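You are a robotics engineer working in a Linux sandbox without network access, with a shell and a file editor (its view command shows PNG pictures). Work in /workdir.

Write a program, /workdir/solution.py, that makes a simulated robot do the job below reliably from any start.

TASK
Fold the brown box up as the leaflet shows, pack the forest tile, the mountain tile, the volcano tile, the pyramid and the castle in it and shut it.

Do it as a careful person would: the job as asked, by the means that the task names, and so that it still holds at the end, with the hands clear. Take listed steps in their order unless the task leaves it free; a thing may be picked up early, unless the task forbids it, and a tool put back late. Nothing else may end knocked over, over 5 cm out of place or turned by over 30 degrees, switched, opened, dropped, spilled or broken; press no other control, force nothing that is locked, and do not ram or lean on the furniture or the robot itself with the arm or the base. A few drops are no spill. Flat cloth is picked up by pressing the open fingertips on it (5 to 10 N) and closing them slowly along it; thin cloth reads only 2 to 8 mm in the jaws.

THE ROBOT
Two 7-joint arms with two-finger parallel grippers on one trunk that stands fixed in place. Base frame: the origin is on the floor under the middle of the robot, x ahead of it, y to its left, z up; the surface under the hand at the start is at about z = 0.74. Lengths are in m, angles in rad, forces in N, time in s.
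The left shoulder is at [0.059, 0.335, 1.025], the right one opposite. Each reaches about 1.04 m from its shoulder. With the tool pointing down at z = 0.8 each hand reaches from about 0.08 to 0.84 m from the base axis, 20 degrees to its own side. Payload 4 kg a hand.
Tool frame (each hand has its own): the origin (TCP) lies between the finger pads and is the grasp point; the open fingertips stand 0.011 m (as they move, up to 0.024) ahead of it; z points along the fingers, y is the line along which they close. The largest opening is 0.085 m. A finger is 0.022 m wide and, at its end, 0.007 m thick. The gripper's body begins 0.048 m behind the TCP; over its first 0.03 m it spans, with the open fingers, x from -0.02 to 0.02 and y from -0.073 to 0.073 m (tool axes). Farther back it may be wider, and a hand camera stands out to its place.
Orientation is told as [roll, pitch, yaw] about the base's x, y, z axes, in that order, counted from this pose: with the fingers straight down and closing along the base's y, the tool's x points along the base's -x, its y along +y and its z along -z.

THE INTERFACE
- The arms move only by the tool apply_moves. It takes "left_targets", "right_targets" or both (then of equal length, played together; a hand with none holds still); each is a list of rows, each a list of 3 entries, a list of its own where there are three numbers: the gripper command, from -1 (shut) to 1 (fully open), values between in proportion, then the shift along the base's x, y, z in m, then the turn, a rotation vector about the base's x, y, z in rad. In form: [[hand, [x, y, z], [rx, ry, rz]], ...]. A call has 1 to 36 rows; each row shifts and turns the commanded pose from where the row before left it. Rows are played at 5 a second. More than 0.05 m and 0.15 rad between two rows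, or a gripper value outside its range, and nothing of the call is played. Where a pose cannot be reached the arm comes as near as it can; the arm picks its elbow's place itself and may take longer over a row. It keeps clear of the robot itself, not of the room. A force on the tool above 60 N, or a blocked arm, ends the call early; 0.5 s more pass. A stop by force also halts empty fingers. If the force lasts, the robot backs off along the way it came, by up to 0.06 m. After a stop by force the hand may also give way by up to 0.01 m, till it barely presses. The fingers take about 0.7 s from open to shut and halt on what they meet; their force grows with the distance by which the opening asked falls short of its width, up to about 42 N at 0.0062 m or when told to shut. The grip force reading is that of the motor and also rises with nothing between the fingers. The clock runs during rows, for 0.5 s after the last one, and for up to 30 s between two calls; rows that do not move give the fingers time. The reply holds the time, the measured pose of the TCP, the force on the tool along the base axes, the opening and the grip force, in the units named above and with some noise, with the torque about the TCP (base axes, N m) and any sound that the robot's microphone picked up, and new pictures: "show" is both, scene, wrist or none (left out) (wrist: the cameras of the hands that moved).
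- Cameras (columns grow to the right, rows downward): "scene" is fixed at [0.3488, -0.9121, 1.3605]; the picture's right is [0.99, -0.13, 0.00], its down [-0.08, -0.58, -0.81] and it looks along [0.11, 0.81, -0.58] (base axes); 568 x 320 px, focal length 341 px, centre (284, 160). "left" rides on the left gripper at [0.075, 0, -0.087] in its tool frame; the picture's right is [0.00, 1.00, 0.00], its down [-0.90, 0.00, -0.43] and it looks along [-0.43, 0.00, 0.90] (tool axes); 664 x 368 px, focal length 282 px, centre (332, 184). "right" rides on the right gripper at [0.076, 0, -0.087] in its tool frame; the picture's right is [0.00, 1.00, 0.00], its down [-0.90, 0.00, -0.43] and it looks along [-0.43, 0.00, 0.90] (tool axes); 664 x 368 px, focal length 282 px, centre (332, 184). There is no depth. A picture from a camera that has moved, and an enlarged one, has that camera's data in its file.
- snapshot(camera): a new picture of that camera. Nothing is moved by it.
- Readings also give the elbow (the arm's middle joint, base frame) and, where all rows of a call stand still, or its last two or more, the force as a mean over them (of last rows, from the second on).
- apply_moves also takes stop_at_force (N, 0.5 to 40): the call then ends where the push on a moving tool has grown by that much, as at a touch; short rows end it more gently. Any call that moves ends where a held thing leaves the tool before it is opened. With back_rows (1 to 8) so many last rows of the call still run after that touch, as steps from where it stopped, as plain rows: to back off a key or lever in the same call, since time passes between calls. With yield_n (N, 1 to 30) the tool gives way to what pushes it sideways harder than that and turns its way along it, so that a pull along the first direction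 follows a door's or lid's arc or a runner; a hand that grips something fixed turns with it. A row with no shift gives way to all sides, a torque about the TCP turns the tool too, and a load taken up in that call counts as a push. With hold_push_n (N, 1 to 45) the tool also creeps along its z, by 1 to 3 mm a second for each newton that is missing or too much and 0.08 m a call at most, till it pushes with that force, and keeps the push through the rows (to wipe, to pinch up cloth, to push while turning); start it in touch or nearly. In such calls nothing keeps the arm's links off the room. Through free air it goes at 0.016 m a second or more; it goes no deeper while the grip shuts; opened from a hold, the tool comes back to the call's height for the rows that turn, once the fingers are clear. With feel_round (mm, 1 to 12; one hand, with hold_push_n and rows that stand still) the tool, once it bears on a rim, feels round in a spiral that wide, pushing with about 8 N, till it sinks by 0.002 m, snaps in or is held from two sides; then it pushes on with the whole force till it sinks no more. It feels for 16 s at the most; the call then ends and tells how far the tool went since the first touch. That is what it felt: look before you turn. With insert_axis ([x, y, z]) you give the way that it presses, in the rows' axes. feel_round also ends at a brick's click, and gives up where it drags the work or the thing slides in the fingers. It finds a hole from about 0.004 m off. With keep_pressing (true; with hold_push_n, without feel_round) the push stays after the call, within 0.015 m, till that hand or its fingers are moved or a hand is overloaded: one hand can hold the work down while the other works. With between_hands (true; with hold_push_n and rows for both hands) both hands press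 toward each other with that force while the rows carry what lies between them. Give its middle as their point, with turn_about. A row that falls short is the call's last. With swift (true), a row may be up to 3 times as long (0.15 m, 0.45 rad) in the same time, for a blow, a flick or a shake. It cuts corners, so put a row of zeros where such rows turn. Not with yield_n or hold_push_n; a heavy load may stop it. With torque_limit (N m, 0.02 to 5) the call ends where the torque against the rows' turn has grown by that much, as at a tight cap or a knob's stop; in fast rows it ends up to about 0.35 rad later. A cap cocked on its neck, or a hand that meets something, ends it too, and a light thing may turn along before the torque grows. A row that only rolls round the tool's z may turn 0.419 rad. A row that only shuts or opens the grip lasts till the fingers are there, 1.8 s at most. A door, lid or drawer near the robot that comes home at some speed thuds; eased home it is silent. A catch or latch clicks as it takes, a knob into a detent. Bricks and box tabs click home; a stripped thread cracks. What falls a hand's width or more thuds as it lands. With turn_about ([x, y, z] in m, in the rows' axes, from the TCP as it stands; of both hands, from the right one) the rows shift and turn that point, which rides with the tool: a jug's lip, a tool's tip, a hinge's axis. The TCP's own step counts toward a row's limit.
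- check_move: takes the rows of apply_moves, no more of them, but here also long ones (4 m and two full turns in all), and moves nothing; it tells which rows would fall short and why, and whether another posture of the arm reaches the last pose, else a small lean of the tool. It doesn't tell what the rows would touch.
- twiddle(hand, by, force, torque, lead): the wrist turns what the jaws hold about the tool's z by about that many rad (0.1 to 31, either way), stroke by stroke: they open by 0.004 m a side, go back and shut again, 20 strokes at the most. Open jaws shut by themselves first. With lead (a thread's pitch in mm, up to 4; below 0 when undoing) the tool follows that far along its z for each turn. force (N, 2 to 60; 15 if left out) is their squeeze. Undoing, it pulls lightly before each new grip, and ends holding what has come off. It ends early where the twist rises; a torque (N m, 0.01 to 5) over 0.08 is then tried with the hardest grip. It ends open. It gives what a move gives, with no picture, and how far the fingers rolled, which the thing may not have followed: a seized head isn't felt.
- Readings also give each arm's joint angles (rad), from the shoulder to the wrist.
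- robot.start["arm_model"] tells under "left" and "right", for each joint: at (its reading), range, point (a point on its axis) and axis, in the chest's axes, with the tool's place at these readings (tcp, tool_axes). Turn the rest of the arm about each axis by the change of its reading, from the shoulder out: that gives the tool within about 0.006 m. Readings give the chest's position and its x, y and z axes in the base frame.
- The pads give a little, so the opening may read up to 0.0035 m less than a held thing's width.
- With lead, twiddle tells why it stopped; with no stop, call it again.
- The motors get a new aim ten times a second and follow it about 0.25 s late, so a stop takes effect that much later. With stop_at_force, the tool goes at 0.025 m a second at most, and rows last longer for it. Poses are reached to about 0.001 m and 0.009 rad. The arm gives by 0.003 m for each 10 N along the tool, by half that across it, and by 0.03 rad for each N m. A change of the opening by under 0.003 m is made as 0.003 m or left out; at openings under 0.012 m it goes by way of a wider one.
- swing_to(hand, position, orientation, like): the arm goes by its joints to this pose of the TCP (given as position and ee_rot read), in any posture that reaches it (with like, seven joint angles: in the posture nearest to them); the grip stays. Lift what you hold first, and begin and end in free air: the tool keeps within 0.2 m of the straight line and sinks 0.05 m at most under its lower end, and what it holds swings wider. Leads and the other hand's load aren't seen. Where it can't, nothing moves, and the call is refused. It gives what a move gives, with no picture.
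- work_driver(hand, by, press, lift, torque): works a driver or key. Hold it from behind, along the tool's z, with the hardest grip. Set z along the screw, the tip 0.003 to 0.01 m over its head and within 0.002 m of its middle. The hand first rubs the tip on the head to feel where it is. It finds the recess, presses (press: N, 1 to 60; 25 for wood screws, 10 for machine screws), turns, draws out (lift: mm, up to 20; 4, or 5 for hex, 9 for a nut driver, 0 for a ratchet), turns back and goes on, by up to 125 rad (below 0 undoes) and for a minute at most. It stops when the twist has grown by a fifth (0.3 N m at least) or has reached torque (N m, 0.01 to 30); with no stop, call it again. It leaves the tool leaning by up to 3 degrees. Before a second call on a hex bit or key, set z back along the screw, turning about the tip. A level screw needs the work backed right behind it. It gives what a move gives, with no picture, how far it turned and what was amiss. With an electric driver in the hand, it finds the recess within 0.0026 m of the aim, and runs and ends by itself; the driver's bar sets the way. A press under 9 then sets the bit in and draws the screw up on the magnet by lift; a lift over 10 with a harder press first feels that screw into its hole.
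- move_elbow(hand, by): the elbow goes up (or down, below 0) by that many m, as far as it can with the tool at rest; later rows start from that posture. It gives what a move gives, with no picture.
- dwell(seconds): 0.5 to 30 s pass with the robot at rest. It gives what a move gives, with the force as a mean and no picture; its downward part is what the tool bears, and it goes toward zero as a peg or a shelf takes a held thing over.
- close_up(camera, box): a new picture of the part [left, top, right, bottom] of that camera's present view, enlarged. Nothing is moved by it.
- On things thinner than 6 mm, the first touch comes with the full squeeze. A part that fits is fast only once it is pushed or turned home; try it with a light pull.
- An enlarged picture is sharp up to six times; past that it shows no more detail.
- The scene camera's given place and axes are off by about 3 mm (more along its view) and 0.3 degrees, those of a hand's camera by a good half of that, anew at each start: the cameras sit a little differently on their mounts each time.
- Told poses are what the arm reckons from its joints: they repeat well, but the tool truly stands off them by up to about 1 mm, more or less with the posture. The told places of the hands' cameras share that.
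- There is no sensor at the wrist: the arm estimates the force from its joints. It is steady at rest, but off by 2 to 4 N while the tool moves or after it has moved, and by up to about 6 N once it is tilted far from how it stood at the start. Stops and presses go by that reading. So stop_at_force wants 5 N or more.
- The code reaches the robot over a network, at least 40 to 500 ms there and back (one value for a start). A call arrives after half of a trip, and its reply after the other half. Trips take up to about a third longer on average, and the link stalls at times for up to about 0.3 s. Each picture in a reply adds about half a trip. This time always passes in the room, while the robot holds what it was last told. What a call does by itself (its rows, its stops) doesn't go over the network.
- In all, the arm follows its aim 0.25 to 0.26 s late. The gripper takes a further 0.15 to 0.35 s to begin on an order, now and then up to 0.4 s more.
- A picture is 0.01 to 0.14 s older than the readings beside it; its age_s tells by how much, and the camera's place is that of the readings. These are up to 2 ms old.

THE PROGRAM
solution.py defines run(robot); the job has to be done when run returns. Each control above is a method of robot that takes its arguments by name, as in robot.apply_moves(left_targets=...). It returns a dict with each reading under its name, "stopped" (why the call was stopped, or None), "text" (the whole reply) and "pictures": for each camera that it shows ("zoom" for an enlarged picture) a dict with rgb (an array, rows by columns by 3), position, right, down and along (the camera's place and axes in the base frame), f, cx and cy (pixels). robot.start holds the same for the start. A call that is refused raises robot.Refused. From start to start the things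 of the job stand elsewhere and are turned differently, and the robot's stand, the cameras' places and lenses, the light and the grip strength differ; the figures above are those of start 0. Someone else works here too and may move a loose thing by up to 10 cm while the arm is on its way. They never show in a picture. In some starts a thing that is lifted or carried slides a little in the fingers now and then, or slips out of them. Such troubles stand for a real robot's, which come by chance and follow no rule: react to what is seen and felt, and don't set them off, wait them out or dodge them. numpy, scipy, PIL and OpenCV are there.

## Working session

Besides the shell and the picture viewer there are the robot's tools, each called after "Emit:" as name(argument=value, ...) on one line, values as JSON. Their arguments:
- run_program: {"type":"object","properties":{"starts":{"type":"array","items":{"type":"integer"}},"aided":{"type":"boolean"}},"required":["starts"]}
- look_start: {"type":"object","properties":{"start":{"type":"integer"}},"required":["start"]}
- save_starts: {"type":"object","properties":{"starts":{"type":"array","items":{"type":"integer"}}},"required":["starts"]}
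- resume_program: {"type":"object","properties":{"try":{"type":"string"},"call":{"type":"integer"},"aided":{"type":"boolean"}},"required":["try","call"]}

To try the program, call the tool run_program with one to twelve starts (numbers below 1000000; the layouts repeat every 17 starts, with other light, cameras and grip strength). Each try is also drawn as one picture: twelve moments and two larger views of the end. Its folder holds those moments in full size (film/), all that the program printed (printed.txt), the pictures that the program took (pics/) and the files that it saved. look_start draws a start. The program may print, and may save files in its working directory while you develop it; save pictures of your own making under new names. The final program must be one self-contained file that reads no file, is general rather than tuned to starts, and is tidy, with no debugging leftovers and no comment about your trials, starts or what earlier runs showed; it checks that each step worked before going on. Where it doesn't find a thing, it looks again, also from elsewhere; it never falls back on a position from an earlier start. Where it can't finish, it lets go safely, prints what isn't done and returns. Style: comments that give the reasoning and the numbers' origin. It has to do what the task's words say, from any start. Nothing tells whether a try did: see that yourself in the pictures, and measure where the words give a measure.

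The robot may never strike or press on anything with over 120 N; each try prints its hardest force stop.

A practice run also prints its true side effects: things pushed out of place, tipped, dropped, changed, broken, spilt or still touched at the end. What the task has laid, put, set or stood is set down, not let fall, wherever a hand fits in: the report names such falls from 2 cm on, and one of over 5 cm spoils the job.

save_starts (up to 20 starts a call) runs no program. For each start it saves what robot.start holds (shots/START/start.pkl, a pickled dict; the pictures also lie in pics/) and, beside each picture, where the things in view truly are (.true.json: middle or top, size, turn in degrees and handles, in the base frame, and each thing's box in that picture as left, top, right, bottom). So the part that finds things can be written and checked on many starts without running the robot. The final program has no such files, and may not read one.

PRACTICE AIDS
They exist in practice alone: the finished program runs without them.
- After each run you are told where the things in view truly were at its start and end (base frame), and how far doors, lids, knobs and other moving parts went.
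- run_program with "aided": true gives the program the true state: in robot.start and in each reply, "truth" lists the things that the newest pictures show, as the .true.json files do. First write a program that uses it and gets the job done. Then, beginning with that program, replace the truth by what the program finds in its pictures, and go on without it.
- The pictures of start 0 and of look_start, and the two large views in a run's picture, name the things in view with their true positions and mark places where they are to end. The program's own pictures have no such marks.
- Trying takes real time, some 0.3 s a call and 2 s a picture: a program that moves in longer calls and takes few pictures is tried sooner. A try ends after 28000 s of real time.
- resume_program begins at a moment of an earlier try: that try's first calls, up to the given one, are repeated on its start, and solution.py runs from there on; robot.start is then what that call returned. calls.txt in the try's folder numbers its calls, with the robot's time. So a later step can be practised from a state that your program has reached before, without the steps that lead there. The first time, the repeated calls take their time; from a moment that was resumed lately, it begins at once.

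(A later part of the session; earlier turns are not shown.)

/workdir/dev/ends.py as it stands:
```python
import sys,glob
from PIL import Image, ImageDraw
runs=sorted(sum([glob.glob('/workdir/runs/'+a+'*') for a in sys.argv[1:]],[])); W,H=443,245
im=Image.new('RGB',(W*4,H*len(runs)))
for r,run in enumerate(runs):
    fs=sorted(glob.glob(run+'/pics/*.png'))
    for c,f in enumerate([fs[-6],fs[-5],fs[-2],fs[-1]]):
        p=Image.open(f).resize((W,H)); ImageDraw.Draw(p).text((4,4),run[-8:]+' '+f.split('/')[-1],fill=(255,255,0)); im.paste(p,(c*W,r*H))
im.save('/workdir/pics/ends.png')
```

View /workdir/pics/ends.png

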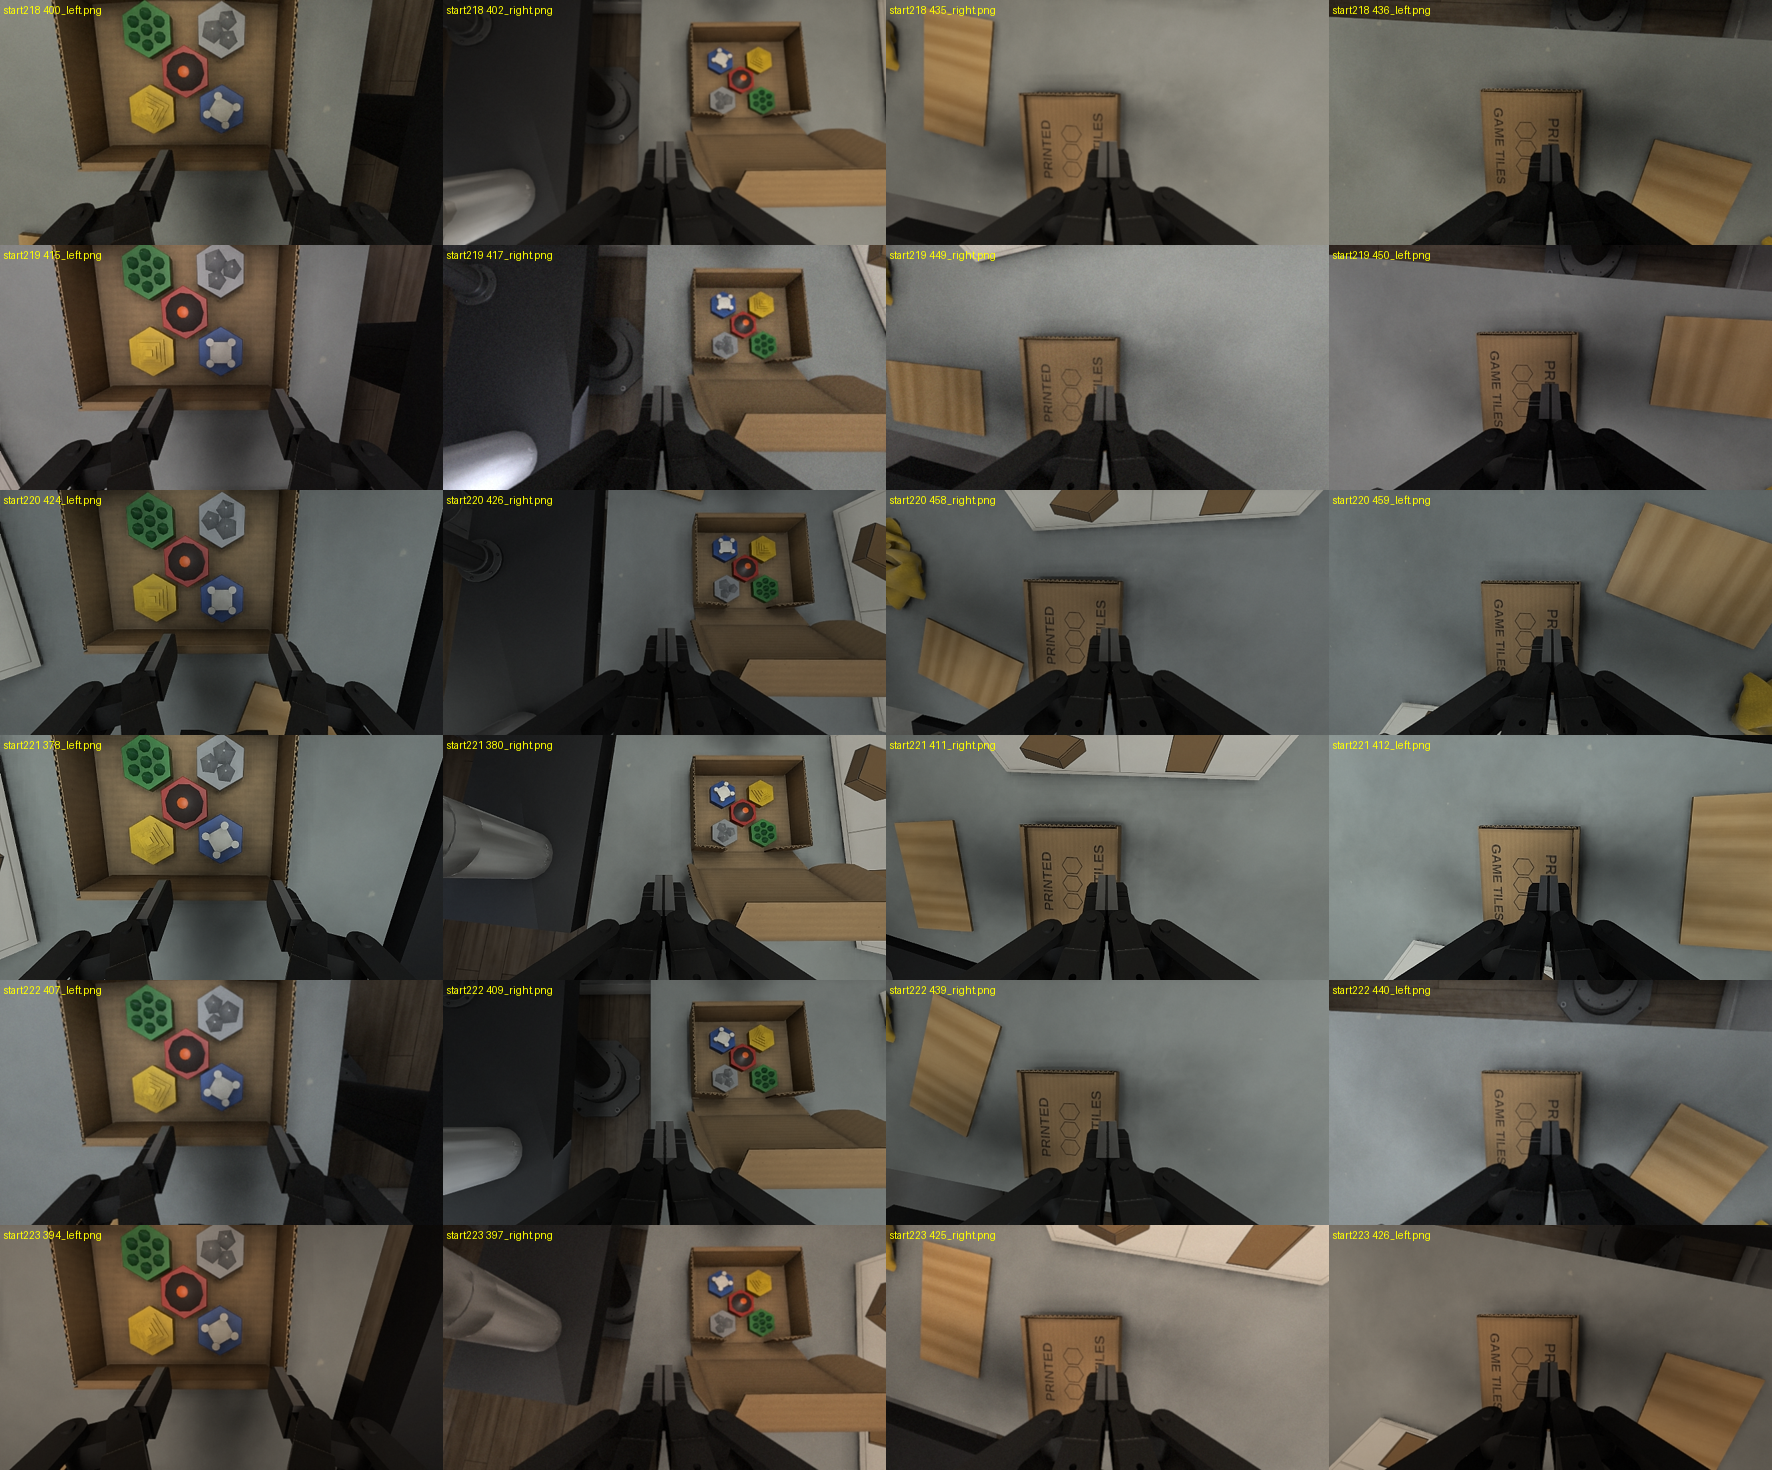

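View /workdir/runs/096_start220/film.png

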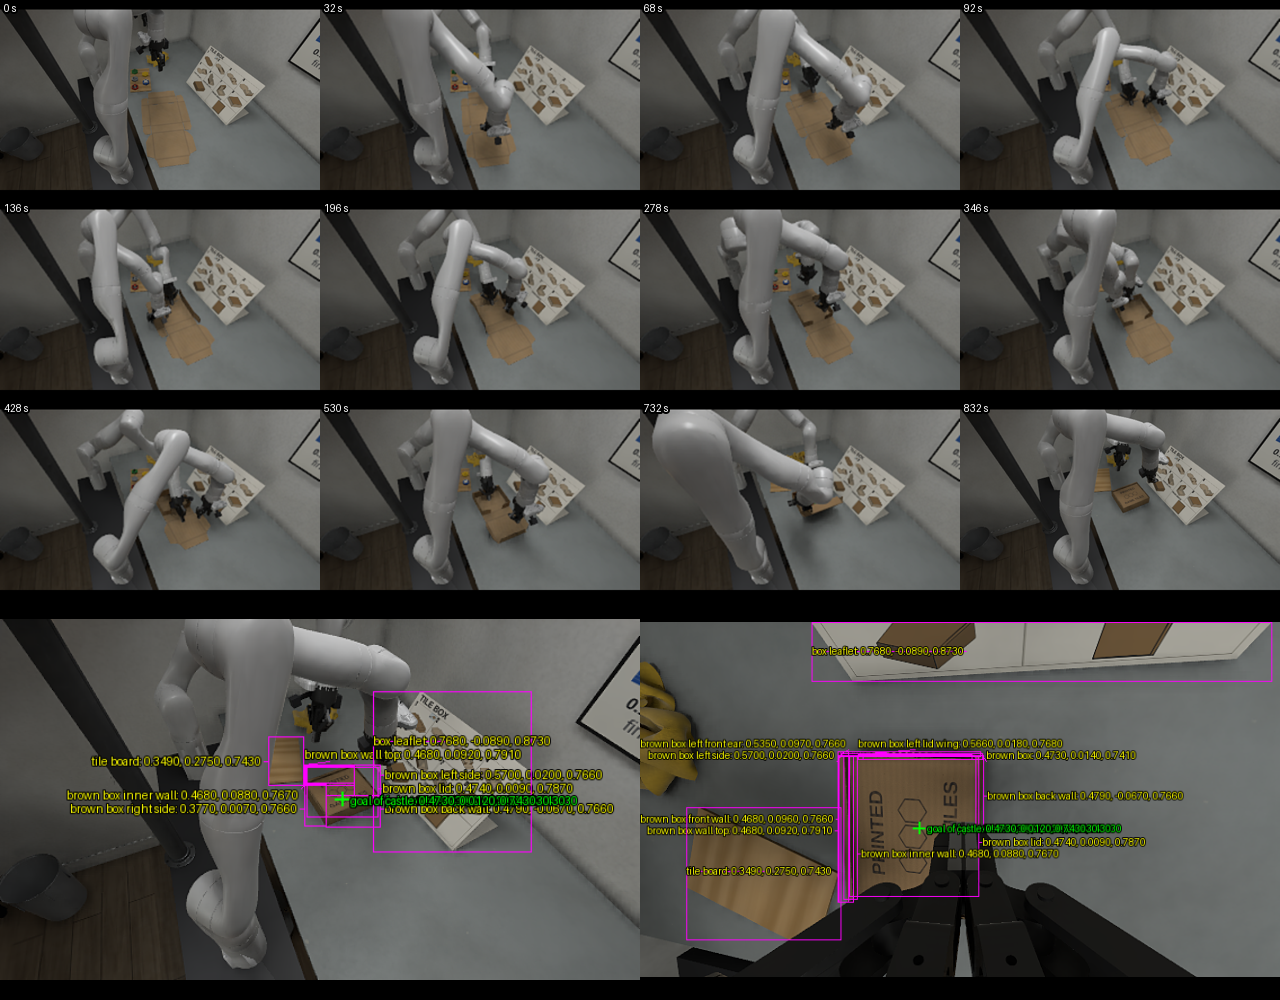

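Emit:
run_program(starts=[224,225,226,227,228,229])

```text
start 224: the program ran to its end; ended at 798 s after 387 calls; force stops 0; side effects: none; picture: runs/097_start224/film.png
truly, at the start (base frame, m): brown box middle [0.468, -0.114, 0.741], turned 145.0 degrees; forest tile middle [0.54, 0.227, 0.756], turned 10.0 degrees; brown box inside top [0.467, -0.115, 0.743], turned 145.0 degrees; mountain tile middle [0.457, 0.212, 0.756], turned 10.0 degrees; volcano tile middle [0.373, 0.197, 0.756], turned 10.0 degrees; pyramid middle [0.515, 0.141, 0.756], turned 10.0 degrees; castle middle [0.426, 0.125, 0.756], turned 10.0 degrees; flannel middle [0.626, 0.401, 0.756], its own corners [[0.742, 0.45, 0.741], [0.678, 0.367, 0.741], [0.547, 0.332, 0.741], [0.552, 0.481, 0.741]], 33% lying open; brown box right side middle [0.368, -0.045, 0.741], turned to 0.0 degrees (shut 90.0, open 0.0); brown box right front ear middle [0.429, 0.043, 0.741], turned to -0.0 degrees (shut 90.0, open 0.0); brown box right back ear middle [0.308, -0.132, 0.741], turned to 0.0 degrees (shut 90.0, open 0.0); brown box front wall middle [0.528, -0.026, 0.741], turned to -0.0 degrees (shut 90.0, open 0.0); brown box back wall middle [0.407, -0.201, 0.741], turned to -0.0 degrees (shut 90.0, open 0.0); brown box wall top middle [0.544, -0.003, 0.741], turned to -0.0 degrees (shut 90.0, open 0.0); brown box inner wall middle [0.56, 0.019, 0.741], turned to -0.0 degrees (shut 90.0, open 0.0); brown box right lid wing middle [0.257, -0.224, 0.741], turned to 0.0 degrees (shut 90.0, open 0.0)
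truly, at the end (base frame, m): brown box middle [0.497, -0.138, 0.741], turned -176.0 degrees; brown box inside top [0.497, -0.139, 0.743], turned -176.0 degrees; brown box wall top middle [0.492, -0.059, 0.791], turned to 90.1 degrees (shut 90.0, open 0.0); brown box lid middle [0.497, -0.142, 0.787], turned to 92.1 degrees (shut 90.0, open 0.0); brown box inner wall middle [0.492, -0.063, 0.766], turned to 89.1 degrees (shut 90.0, open 0.0); brown box front wall middle [0.491, -0.056, 0.766], turned to 89.4 degrees (shut 90.0, open 0.0); brown box back wall middle [0.503, -0.219, 0.766], turned to 90.5 degrees (shut 90.0, open 0.0); brown box lid flap middle [0.492, -0.069, 0.764], turned to 95.0 degrees (shut 90.0, open 0.0); brown box right lid wing middle [0.405, -0.146, 0.768], turned to 87.8 degrees (shut 90.0, open 0.0); brown box right side middle [0.401, -0.144, 0.766], turned to 89.5 degrees (shut 90.0, open 0.0); brown box left lid wing middle [0.59, -0.133, 0.768], turned to 87.8 degrees (shut 90.0, open 0.0); brown box left side middle [0.594, -0.131, 0.766], turned to 89.5 degrees (shut 90.0, open 0.0); brown box left front ear middle [0.559, -0.055, 0.766], turned to 89.6 degrees (shut 90.0, open 0.0); brown box right back ear middle [0.434, -0.22, 0.766], turned to 90.0 degrees (shut 90.0, open 0.0); box leaflet middle [0.819, -0.141, 0.873], turned -102.0 degrees; tile board middle [0.463, 0.172, 0.743], turned 100.0 degrees
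truly, parts that move: brown box right side turns from 90 (shut) to 0 (open) degrees: 0 at the start, 0 to 146.7 on the way, 89.5 at the end; brown box right front ear turns from 90 (shut) to 0 (open) degrees: -0 at the start, -27.9 to 148.4 on the way, 89.6 at the end; brown box right back ear turns from 90 (shut) to 0 (open) degrees: 0 at the start, -27.9 to 148.5 on the way, 90 at the end; brown box front wall turns from 90 (shut) to 0 (open) degrees: -0 at the start, -0.2 to 90.7 on the way, 89.4 at the end; brown box back wall turns from 90 (shut) to 0 (open) degrees: -0 at the start, -0.6 to 90.5 on the way, 90.5 at the end; brown box wall top turns from 90 (shut) to 0 (open) degrees: -0 at the start, -0.2 to 91.6 on the way, 90.1 at the end; brown box inner wall turns from 90 (shut) to 0 (open) degrees: -0 at the start, -0 to 128.8 on the way, 89.1 at the end; brown box right lid wing turns from 90 (shut) to 0 (open) degrees: 0 at the start, 0 to 97.5 on the way, 87.8 at the end
The box is folded, the five tiles are in it and the lid is shut.

start 225: the program ran to its end; ended at 864 s after 382 calls; force stops 0; side effects: none; picture: runs/097_start225/film.png
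truly, at the start (base frame, m): brown box middle [0.57, -0.207, 0.741], turned -157.0 degrees; forest tile middle [0.476, 0.101, 0.756], turned -178.0 degrees; brown box inside top [0.571, -0.209, 0.743], turned -157.0 degrees; mountain tile middle [0.561, 0.104, 0.756], turned -178.0 degrees; volcano tile middle [0.646, 0.107, 0.756], turned -178.0 degrees; pyramid middle [0.513, 0.183, 0.756], turned -178.0 degrees; castle middle [0.603, 0.186, 0.756], turned -178.0 degrees; brown box right side middle [0.459, -0.255, 0.741], turned to 0.0 degrees (shut 90.0, open 0.0); brown box right front ear middle [0.417, -0.156, 0.741], turned to -0.0 degrees (shut 90.0, open 0.0); brown box front wall middle [0.529, -0.11, 0.741], turned to -0.0 degrees (shut 90.0, open 0.0); brown box right back ear middle [0.501, -0.352, 0.741], turned to 0.0 degrees (shut 90.0, open 0.0); brown box wall top middle [0.518, -0.084, 0.741], turned to -0.0 degrees (shut 90.0, open 0.0); brown box back wall middle [0.612, -0.305, 0.741], turned to -0.0 degrees (shut 90.0, open 0.0); tile board middle [0.56, 0.144, 0.743], turned -88.0 degrees; brown box inner wall middle [0.507, -0.059, 0.741], turned to 0.0 degrees (shut 90.0, open 0.0); brown box left side middle [0.682, -0.16, 0.741], turned to 0.0 degrees (shut 90.0, open 0.0)
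truly, at the end (base frame, m): brown box middle [0.571, -0.081, 0.741], turned -177.0 degrees; brown box inside top [0.572, -0.083, 0.743], turned -177.0 degrees; brown box wall top middle [0.567, -0.003, 0.79], turned to 91.1 degrees (shut 90.0, open 0.0); brown box lid middle [0.572, -0.086, 0.787], turned to 92.2 degrees (shut 90.0, open 0.0); brown box inner wall middle [0.567, -0.007, 0.766], turned to 88.1 degrees (shut 90.0, open 0.0); brown box front wall middle [0.567, 0.0, 0.766], turned to 89.4 degrees (shut 90.0, open 0.0); brown box lid flap middle [0.568, -0.013, 0.764], turned to 97.8 degrees (shut 90.0, open 0.0); brown box back wall middle [0.576, -0.162, 0.766], turned to 90.5 degrees (shut 90.0, open 0.0); brown box right lid wing middle [0.479, -0.089, 0.768], turned to 87.8 degrees (shut 90.0, open 0.0); brown box right side middle [0.475, -0.087, 0.766], turned to 89.5 degrees (shut 90.0, open 0.0); brown box left lid wing middle [0.664, -0.078, 0.768], turned to 87.8 degrees (shut 90.0, open 0.0); brown box left side middle [0.668, -0.076, 0.766], turned to 89.5 degrees (shut 90.0, open 0.0); brown box left front ear middle [0.634, 0.001, 0.766], turned to 89.6 degrees (shut 90.0, open 0.0); tile board middle [0.56, 0.144, 0.743], turned -88.0 degrees; box leaflet middle [0.948, -0.196, 0.873], turned -87.0 degrees
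truly, parts that move: brown box right side turns from 90 (shut) to 0 (open) degrees: 0 at the start, 0 to 146.8 on the way, 89.5 at the end; brown box right front ear turns from 90 (shut) to 0 (open) degrees: -0 at the start, -28 to 147.5 on the way, 89.6 at the end; brown box front wall turns from 90 (shut) to 0 (open) degrees: -0 at the start, -0.2 to 90.6 on the way, 89.4 at the end; brown box right back ear turns from 90 (shut) to 0 (open) degrees: 0 at the start, -28 to 148.6 on the way, 90 at the end; brown box wall top turns from 90 (shut) to 0 (open) degrees: -0 at the start, -0.1 to 92.3 on the way, 91.1 at the end; brown box back wall turns from 90 (shut) to 0 (open) degrees: -0 at the start, -0.7 to 90.6 on the way, 90.5 at the end; brown box inner wall turns from 90 (shut) to 0 (open) degrees: 0 at the start, 0 to 130.3 on the way, 88.1 at the end; brown box left side turns from 90 (shut) to 0 (open) degrees: 0 at the start, 0 to 146.5 on the way, 89.5 at the end
The box is folded, the five tiles are in it and the lid is shut.

start 226: the program ran to its end; ended at 854 s after 383 calls; force stops 0; side effects: none; picture: runs/097_start226/film.png
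truly, at the start (base frame, m): brown box middle [0.58, -0.142, 0.741], turned -172.0 degrees; forest tile middle [0.545, 0.09, 0.756], turned 179.0 degrees; brown box inside top [0.58, -0.144, 0.743], turned -172.0 degrees; mountain tile middle [0.63, 0.089, 0.756], turned 179.0 degrees; volcano tile middle [0.715, 0.088, 0.756], turned 179.0 degrees; pyramid middle [0.586, 0.169, 0.756], turned 179.0 degrees; castle middle [0.676, 0.168, 0.756], turned 179.0 degrees; brown box right back ear middle [0.474, -0.263, 0.741], turned to 0.0 degrees (shut 90.0, open 0.0); brown box right side middle [0.46, -0.158, 0.741], turned to 0.0 degrees (shut 90.0, open 0.0); brown box back wall middle [0.594, -0.247, 0.741], turned to -0.0 degrees (shut 90.0, open 0.0); tile board middle [0.63, 0.129, 0.743], turned -91.0 degrees; brown box right lid wing middle [0.498, -0.365, 0.741], turned to 0.0 degrees (shut 90.0, open 0.0); brown box lid middle [0.607, -0.348, 0.741], turned to 0.0 degrees (shut 90.0, open 0.0); brown box right front ear middle [0.446, -0.052, 0.741], turned to -0.0 degrees (shut 90.0, open 0.0); brown box inner wall middle [0.558, 0.018, 0.741], turned to -0.0 degrees (shut 90.0, open 0.0); brown box front wall middle [0.566, -0.037, 0.741], turned to -0.0 degrees (shut 90.0, open 0.0)
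truly, at the end (base frame, m): brown box middle [0.571, -0.083, 0.741], turned -177.0 degrees; brown box inside top [0.571, -0.085, 0.743], turned -177.0 degrees; brown box wall top middle [0.566, -0.005, 0.791], turned to 88.4 degrees (shut 90.0, open 0.0); brown box lid middle [0.571, -0.088, 0.787], turned to 92.2 degrees (shut 90.0, open 0.0); brown box inner wall middle [0.566, -0.009, 0.767], turned to 90.8 degrees (shut 90.0, open 0.0); brown box front wall middle [0.566, -0.001, 0.766], turned to 89.4 degrees (shut 90.0, open 0.0); brown box back wall middle [0.576, -0.164, 0.766], turned to 90.5 degrees (shut 90.0, open 0.0); brown box lid flap middle [0.567, -0.015, 0.764], turned to 98.1 degrees (shut 90.0, open 0.0); brown box right lid wing middle [0.478, -0.091, 0.768], turned to 87.8 degrees (shut 90.0, open 0.0); brown box right side middle [0.474, -0.089, 0.766], turned to 89.5 degrees (shut 90.0, open 0.0); brown box left lid wing middle [0.664, -0.08, 0.768], turned to 87.8 degrees (shut 90.0, open 0.0); brown box left side middle [0.667, -0.077, 0.766], turned to 89.5 degrees (shut 90.0, open 0.0); brown box left front ear middle [0.633, -0.001, 0.766], turned to 89.6 degrees (shut 90.0, open 0.0); brown box right back ear middle [0.506, -0.165, 0.766], turned to 90.0 degrees (shut 90.0, open 0.0); tile board middle [0.631, 0.128, 0.743], turned -91.0 degrees; box leaflet middle [0.958, -0.113, 0.873], turned -79.0 degrees
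truly, parts that move: brown box right back ear turns from 90 (shut) to 0 (open) degrees: 0 at the start, -27.9 to 147.3 on the way, 90 at the end; brown box right side turns from 90 (shut) to 0 (open) degrees: 0 at the start, 0 to 146.7 on the way, 89.5 at the end; brown box back wall turns from 90 (shut) to 0 (open) degrees: -0 at the start, -0.2 to 90.5 on the way, 90.5 at the end; brown box right lid wing turns from 90 (shut) to 0 (open) degrees: 0 at the start, 0 to 95.5 on the way, 87.8 at the end; brown box lid turns from 90 (shut) to 0 (open) degrees: 0 at the start, -0.2 to 92.2 on the way, 92.2 at the end; brown box right front ear turns from 90 (shut) to 0 (open) degrees: -0 at the start, -27.9 to 148.5 on the way, 89.6 at the end; brown box inner wall turns from 90 (shut) to 0 (open) degrees: -0 at the start, -0 to 129.7 on the way, 90.8 at the end; brown box front wall turns from 90 (shut) to 0 (open) degrees: -0 at the start, -0.2 to 90.6 on the way, 89.4 at the end
The box is folded, the five tiles are in it and the lid is shut.

start 227: the program ran to its end; ended at 802 s after 357 calls; force stops 0; side effects: none; picture: runs/097_start227/film.png
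truly, at the start (base frame, m): brown box middle [0.465, -0.225, 0.741], turned -177.0 degrees; forest tile middle [0.509, 0.049, 0.756], turned 174.0 degrees; brown box inside top [0.465, -0.227, 0.743], turned -177.0 degrees; mountain tile middle [0.594, 0.04, 0.756], turned 174.0 degrees; volcano tile middle [0.679, 0.031, 0.756], turned 174.0 degrees; pyramid middle [0.558, 0.124, 0.756], turned 174.0 degrees; castle middle [0.647, 0.115, 0.756], turned 174.0 degrees; brown box back wall middle [0.471, -0.332, 0.741], turned to -0.0 degrees (shut 90.0, open 0.0); tile board middle [0.598, 0.08, 0.743], turned -96.0 degrees; flannel middle [0.676, 0.301, 0.756], its own corners [[0.792, 0.35, 0.741], [0.728, 0.267, 0.741], [0.598, 0.232, 0.741], [0.602, 0.381, 0.741]], 33% lying open; brown box left side middle [0.586, -0.219, 0.741], turned to 0.0 degrees (shut 90.0, open 0.0); brown box left back ear middle [0.591, -0.325, 0.741], turned to 0.0 degrees (shut 90.0, open 0.0); brown box front wall middle [0.46, -0.119, 0.741], turned to -0.0 degrees (shut 90.0, open 0.0); brown box right side middle [0.344, -0.232, 0.741], turned to 0.0 degrees (shut 90.0, open 0.0); brown box right back ear middle [0.35, -0.337, 0.741], turned to 0.0 degrees (shut 90.0, open 0.0); brown box wall top middle [0.458, -0.091, 0.741], turned to -0.0 degrees (shut 90.0, open 0.0)
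truly, at the end (base frame, m): brown box middle [0.498, -0.149, 0.741], turned -176.0 degrees; brown box inside top [0.498, -0.151, 0.743], turned -176.0 degrees; brown box wall top middle [0.493, -0.071, 0.791], turned to 89.8 degrees (shut 90.0, open 0.0); brown box lid middle [0.499, -0.154, 0.787], turned to 92.0 degrees (shut 90.0, open 0.0); brown box inner wall middle [0.494, -0.075, 0.766], turned to 89.4 degrees (shut 90.0, open 0.0); brown box front wall middle [0.493, -0.068, 0.766], turned to 89.4 degrees (shut 90.0, open 0.0); brown box lid flap middle [0.494, -0.08, 0.764], turned to 92.9 degrees (shut 90.0, open 0.0); brown box back wall middle [0.504, -0.231, 0.766], turned to 90.5 degrees (shut 90.0, open 0.0); brown box right lid wing middle [0.406, -0.158, 0.768], turned to 87.8 degrees (shut 90.0, open 0.0); brown box right side middle [0.402, -0.156, 0.766], turned to 89.5 degrees (shut 90.0, open 0.0); brown box left lid wing middle [0.591, -0.146, 0.768], turned to 87.8 degrees (shut 90.0, open 0.0); brown box left side middle [0.595, -0.143, 0.766], turned to 89.5 degrees (shut 90.0, open 0.0); brown box left front ear middle [0.561, -0.067, 0.766], turned to 89.6 degrees (shut 90.0, open 0.0); brown box right back ear middle [0.434, -0.232, 0.766], turned to 90.0 degrees (shut 90.0, open 0.0); box leaflet middle [0.822, -0.316, 0.873], turned -94.0 degrees; tile board middle [0.599, 0.076, 0.743], turned -95.0 degrees
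truly, parts that move: brown box back wall turns from 90 (shut) to 0 (open) degrees: -0 at the start, -0.5 to 90.5 on the way, 90.5 at the end; brown box left side turns from 90 (shut) to 0 (open) degrees: 0 at the start, 0 to 146.5 on the way, 89.5 at the end; brown box left back ear turns from 90 (shut) to 0 (open) degrees: 0 at the start, -27.9 to 148.3 on the way, 90 at the end; brown box front wall turns from 90 (shut) to 0 (open) degrees: -0 at the start, -0.2 to 90.7 on the way, 89.4 at the end; brown box right side turns from 90 (shut) to 0 (open) degrees: 0 at the start, 0 to 146.6 on the way, 89.5 at the end; brown box right back ear turns from 90 (shut) to 0 (open) degrees: 0 at the start, -27.9 to 148 on the way, 90 at the end; brown box wall top turns from 90 (shut) to 0 (open) degrees: -0 at the start, -0.1 to 91.5 on the way, 89.8 at the end; brown box left front ear turns from 90 (shut) to 0 (open) degrees: -0 at the start, -27.9 to 147.8 on the way, 89.6 at the end
The box is folded, the five tiles are in it and the lid is shut.

start 228: the program ran to its end; ended at 861 s after 377 calls; force stops 0; side effects: none; picture: runs/097_start228/film.png
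truly, at the start (base frame, m): brown box middle [0.572, -0.273, 0.741], turned -171.0 degrees; forest tile middle [0.789, 0.134, 0.756], turned 0.0 degrees; brown box inside top [0.572, -0.274, 0.743], turned -171.0 degrees; mountain tile middle [0.704, 0.135, 0.756], turned 0.0 degrees; volcano tile middle [0.619, 0.135, 0.756], turned 0.0 degrees; pyramid middle [0.748, 0.054, 0.756], turned 0.0 degrees; castle middle [0.658, 0.055, 0.756], turned 0.0 degrees; tile board middle [0.703, 0.095, 0.743], turned 90.0 degrees; brown box right side middle [0.452, -0.291, 0.741], turned to 0.0 degrees (shut 90.0, open 0.0); brown box right front ear middle [0.436, -0.185, 0.741], turned to -0.0 degrees (shut 90.0, open 0.0); brown box front wall middle [0.556, -0.168, 0.741], turned to -0.0 degrees (shut 90.0, open 0.0); brown box wall top middle [0.551, -0.14, 0.741], turned to -0.0 degrees (shut 90.0, open 0.0); brown box right back ear middle [0.468, -0.396, 0.741], turned to 0.0 degrees (shut 90.0, open 0.0); brown box inner wall middle [0.547, -0.113, 0.741], turned to 0.0 degrees (shut 90.0, open 0.0); brown box back wall middle [0.588, -0.378, 0.741], turned to -0.0 degrees (shut 90.0, open 0.0); flannel middle [0.776, 0.301, 0.756], its own corners [[0.892, 0.35, 0.741], [0.828, 0.267, 0.741], [0.698, 0.232, 0.741], [0.702, 0.381, 0.741]], 33% lying open
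truly, at the end (base frame, m): brown box middle [0.559, -0.092, 0.741], turned -178.0 degrees; brown box inside top [0.559, -0.094, 0.743], turned -178.0 degrees; brown box wall top middle [0.556, -0.014, 0.791], turned to 89.0 degrees (shut 90.0, open 0.0); brown box lid middle [0.559, -0.097, 0.787], turned to 92.1 degrees (shut 90.0, open 0.0); brown box inner wall middle [0.556, -0.018, 0.767], turned to 90.2 degrees (shut 90.0, open 0.0); brown box front wall middle [0.556, -0.011, 0.766], turned to 89.4 degrees (shut 90.0, open 0.0); brown box lid flap middle [0.556, -0.025, 0.764], turned to 97.8 degrees (shut 90.0, open 0.0); brown box back wall middle [0.562, -0.174, 0.766], turned to 90.5 degrees (shut 90.0, open 0.0); brown box right lid wing middle [0.466, -0.098, 0.768], turned to 87.8 degrees (shut 90.0, open 0.0); brown box right side middle [0.462, -0.096, 0.766], turned to 89.5 degrees (shut 90.0, open 0.0); brown box left lid wing middle [0.651, -0.091, 0.768], turned to 87.8 degrees (shut 90.0, open 0.0); brown box left side middle [0.655, -0.089, 0.766], turned to 89.5 degrees (shut 90.0, open 0.0); brown box left front ear middle [0.623, -0.012, 0.766], turned to 89.6 degrees (shut 90.0, open 0.0); brown box right back ear middle [0.492, -0.173, 0.766], turned to 90.0 degrees (shut 90.0, open 0.0); tile board middle [0.703, 0.095, 0.743], turned 89.0 degrees; box leaflet middle [0.92, -0.299, 0.873], turned -98.0 degrees
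truly, parts that move: brown box right side turns from 90 (shut) to 0 (open) degrees: 0 at the start, 0 to 146.6 on the way, 89.5 at the end; brown box right front ear turns from 90 (shut) to 0 (open) degrees: -0 at the start, -27.9 to 147.8 on the way, 89.6 at the end; brown box front wall turns from 90 (shut) to 0 (open) degrees: -0 at the start, -0.2 to 90.6 on the way, 89.4 at the end; brown box wall top turns from 90 (shut) to 0 (open) degrees: -0 at the start, -0.2 to 90.5 on the way, 89 at the end; brown box right back ear turns from 90 (shut) to 0 (open) degrees: 0 at the start, -27.9 to 148.2 on the way, 90 at the end; brown box inner wall turns from 90 (shut) to 0 (open) degrees: 0 at the start, 0 to 127.9 on the way, 90.2 at the end; brown box back wall turns from 90 (shut) to 0 (open) degrees: -0 at the start, -0.4 to 90.5 on the way, 90.5 at the end; brown box left side turns from 90 (shut) to 0 (open) degrees: 0 at the start, 0 to 145.7 on the way, 89.5 at the end
The box is folded, the five tiles are in it and the lid is shut.

start 229: the program ran to its end; ended at 850 s after 376 calls; force stops 0; side effects: none; picture: runs/097_start229/film.png
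truly, at the start (base frame, m): brown box middle [0.462, -0.129, 0.741], turned 174.0 degrees; forest tile middle [0.596, 0.245, 0.756], turned 3.0 degrees; brown box inside top [0.462, -0.13, 0.743], turned 174.0 degrees; mountain tile middle [0.512, 0.24, 0.756], turned 3.0 degrees; volcano tile middle [0.427, 0.236, 0.756], turned 3.0 degrees; pyramid middle [0.561, 0.163, 0.756], turned 3.0 degrees; castle middle [0.471, 0.158, 0.756], turned 3.0 degrees; brown box right front ear middle [0.353, -0.009, 0.741], turned to -0.0 degrees (shut 90.0, open 0.0); brown box right side middle [0.342, -0.116, 0.741], turned to 0.0 degrees (shut 90.0, open 0.0); brown box front wall middle [0.473, -0.023, 0.741], turned to -0.0 degrees (shut 90.0, open 0.0); brown box wall top middle [0.476, 0.005, 0.741], turned to -0.0 degrees (shut 90.0, open 0.0); brown box inner wall middle [0.479, 0.032, 0.741], turned to -0.0 degrees (shut 90.0, open 0.0); brown box right back ear middle [0.331, -0.221, 0.741], turned to 0.0 degrees (shut 90.0, open 0.0); flannel middle [0.676, 0.4, 0.756], its own corners [[0.792, 0.45, 0.741], [0.728, 0.367, 0.741], [0.598, 0.331, 0.741], [0.602, 0.481, 0.741]], 33% lying open; brown box back wall middle [0.451, -0.234, 0.741], turned to -0.0 degrees (shut 90.0, open 0.0); tile board middle [0.514, 0.2, 0.743], turned 93.0 degrees
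truly, at the end (base frame, m): brown box middle [0.498, -0.098, 0.741], turned -175.0 degrees; brown box inside top [0.498, -0.1, 0.743], turned -175.0 degrees; brown box wall top middle [0.491, -0.02, 0.791], turned to 89.6 degrees (shut 90.0, open 0.0); brown box lid middle [0.498, -0.102, 0.787], turned to 92.1 degrees (shut 90.0, open 0.0); brown box inner wall middle [0.492, -0.023, 0.766], turned to 89.6 degrees (shut 90.0, open 0.0); brown box front wall middle [0.491, -0.016, 0.766], turned to 89.4 degrees (shut 90.0, open 0.0); brown box back wall middle [0.504, -0.179, 0.766], turned to 90.5 degrees (shut 90.0, open 0.0); brown box lid flap middle [0.492, -0.03, 0.764], turned to 97.1 degrees (shut 90.0, open 0.0); brown box right lid wing middle [0.405, -0.108, 0.768], turned to 87.8 degrees (shut 90.0, open 0.0); brown box right side middle [0.401, -0.106, 0.766], turned to 89.5 degrees (shut 90.0, open 0.0); brown box left lid wing middle [0.59, -0.093, 0.768], turned to 87.8 degrees (shut 90.0, open 0.0); brown box left side middle [0.594, -0.09, 0.766], turned to 89.5 degrees (shut 90.0, open 0.0); brown box left front ear middle [0.559, -0.014, 0.766], turned to 89.6 degrees (shut 90.0, open 0.0); brown box right back ear middle [0.435, -0.181, 0.766], turned to 90.0 degrees (shut 90.0, open 0.0); tile board middle [0.513, 0.201, 0.743], turned 93.0 degrees; box leaflet middle [0.868, -0.005, 0.873], turned -104.0 degrees
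truly, parts that move: brown box right front ear turns from 90 (shut) to 0 (open) degrees: -0 at the start, -30.4 to 148.8 on the way, 89.6 at the end; brown box right side turns from 90 (shut) to 0 (open) degrees: 0 at the start, 0 to 147.2 on the way, 89.5 at the end; brown box front wall turns from 90 (shut) to 0 (open) degrees: -0 at the start, -0.2 to 90.7 on the way, 89.4 at the end; brown box wall top turns from 90 (shut) to 0 (open) degrees: -0 at the start, -0.1 to 91 on the way, 89.6 at the end; brown box inner wall turns from 90 (shut) to 0 (open) degrees: -0 at the start, -0 to 128.4 on the way, 89.6 at the end; brown box right back ear turns from 90 (shut) to 0 (open) degrees: 0 at the start, -30.3 to 148.4 on the way, 90 at the end; brown box back wall turns from 90 (shut) to 0 (open) degrees: -0 at the start, -0.4 to 90.5 on the way, 90.5 at the end; brown box left back ear turns from 90 (shut) to 0 (open) degrees: 0 at the start, -27.9 to 148.2 on the way, 90 at the end
The box is folded, the five tiles are in it and the lid is shut.
```

```bash
cd /workdir && python3 dev/ends.py 097 && tail -n 12 runs/096_start220/calls.txt && ls runs/096_start220
```

```text
400 810.7 s apply_moves
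401 812.0 s apply_moves
402 813.0 s apply_moves
403 813.9 s apply_moves
404 815.5 s apply_moves
405 821.2 s apply_moves
406 822.6 s apply_moves
407 823.5 s apply_moves
408 824.5 s apply_moves
409 831.6 s apply_moves
410 831.6 s snapshot
411 831.7 s snapshot
calls.txt
film
film.png
pics
printed.txt
solution.py
```

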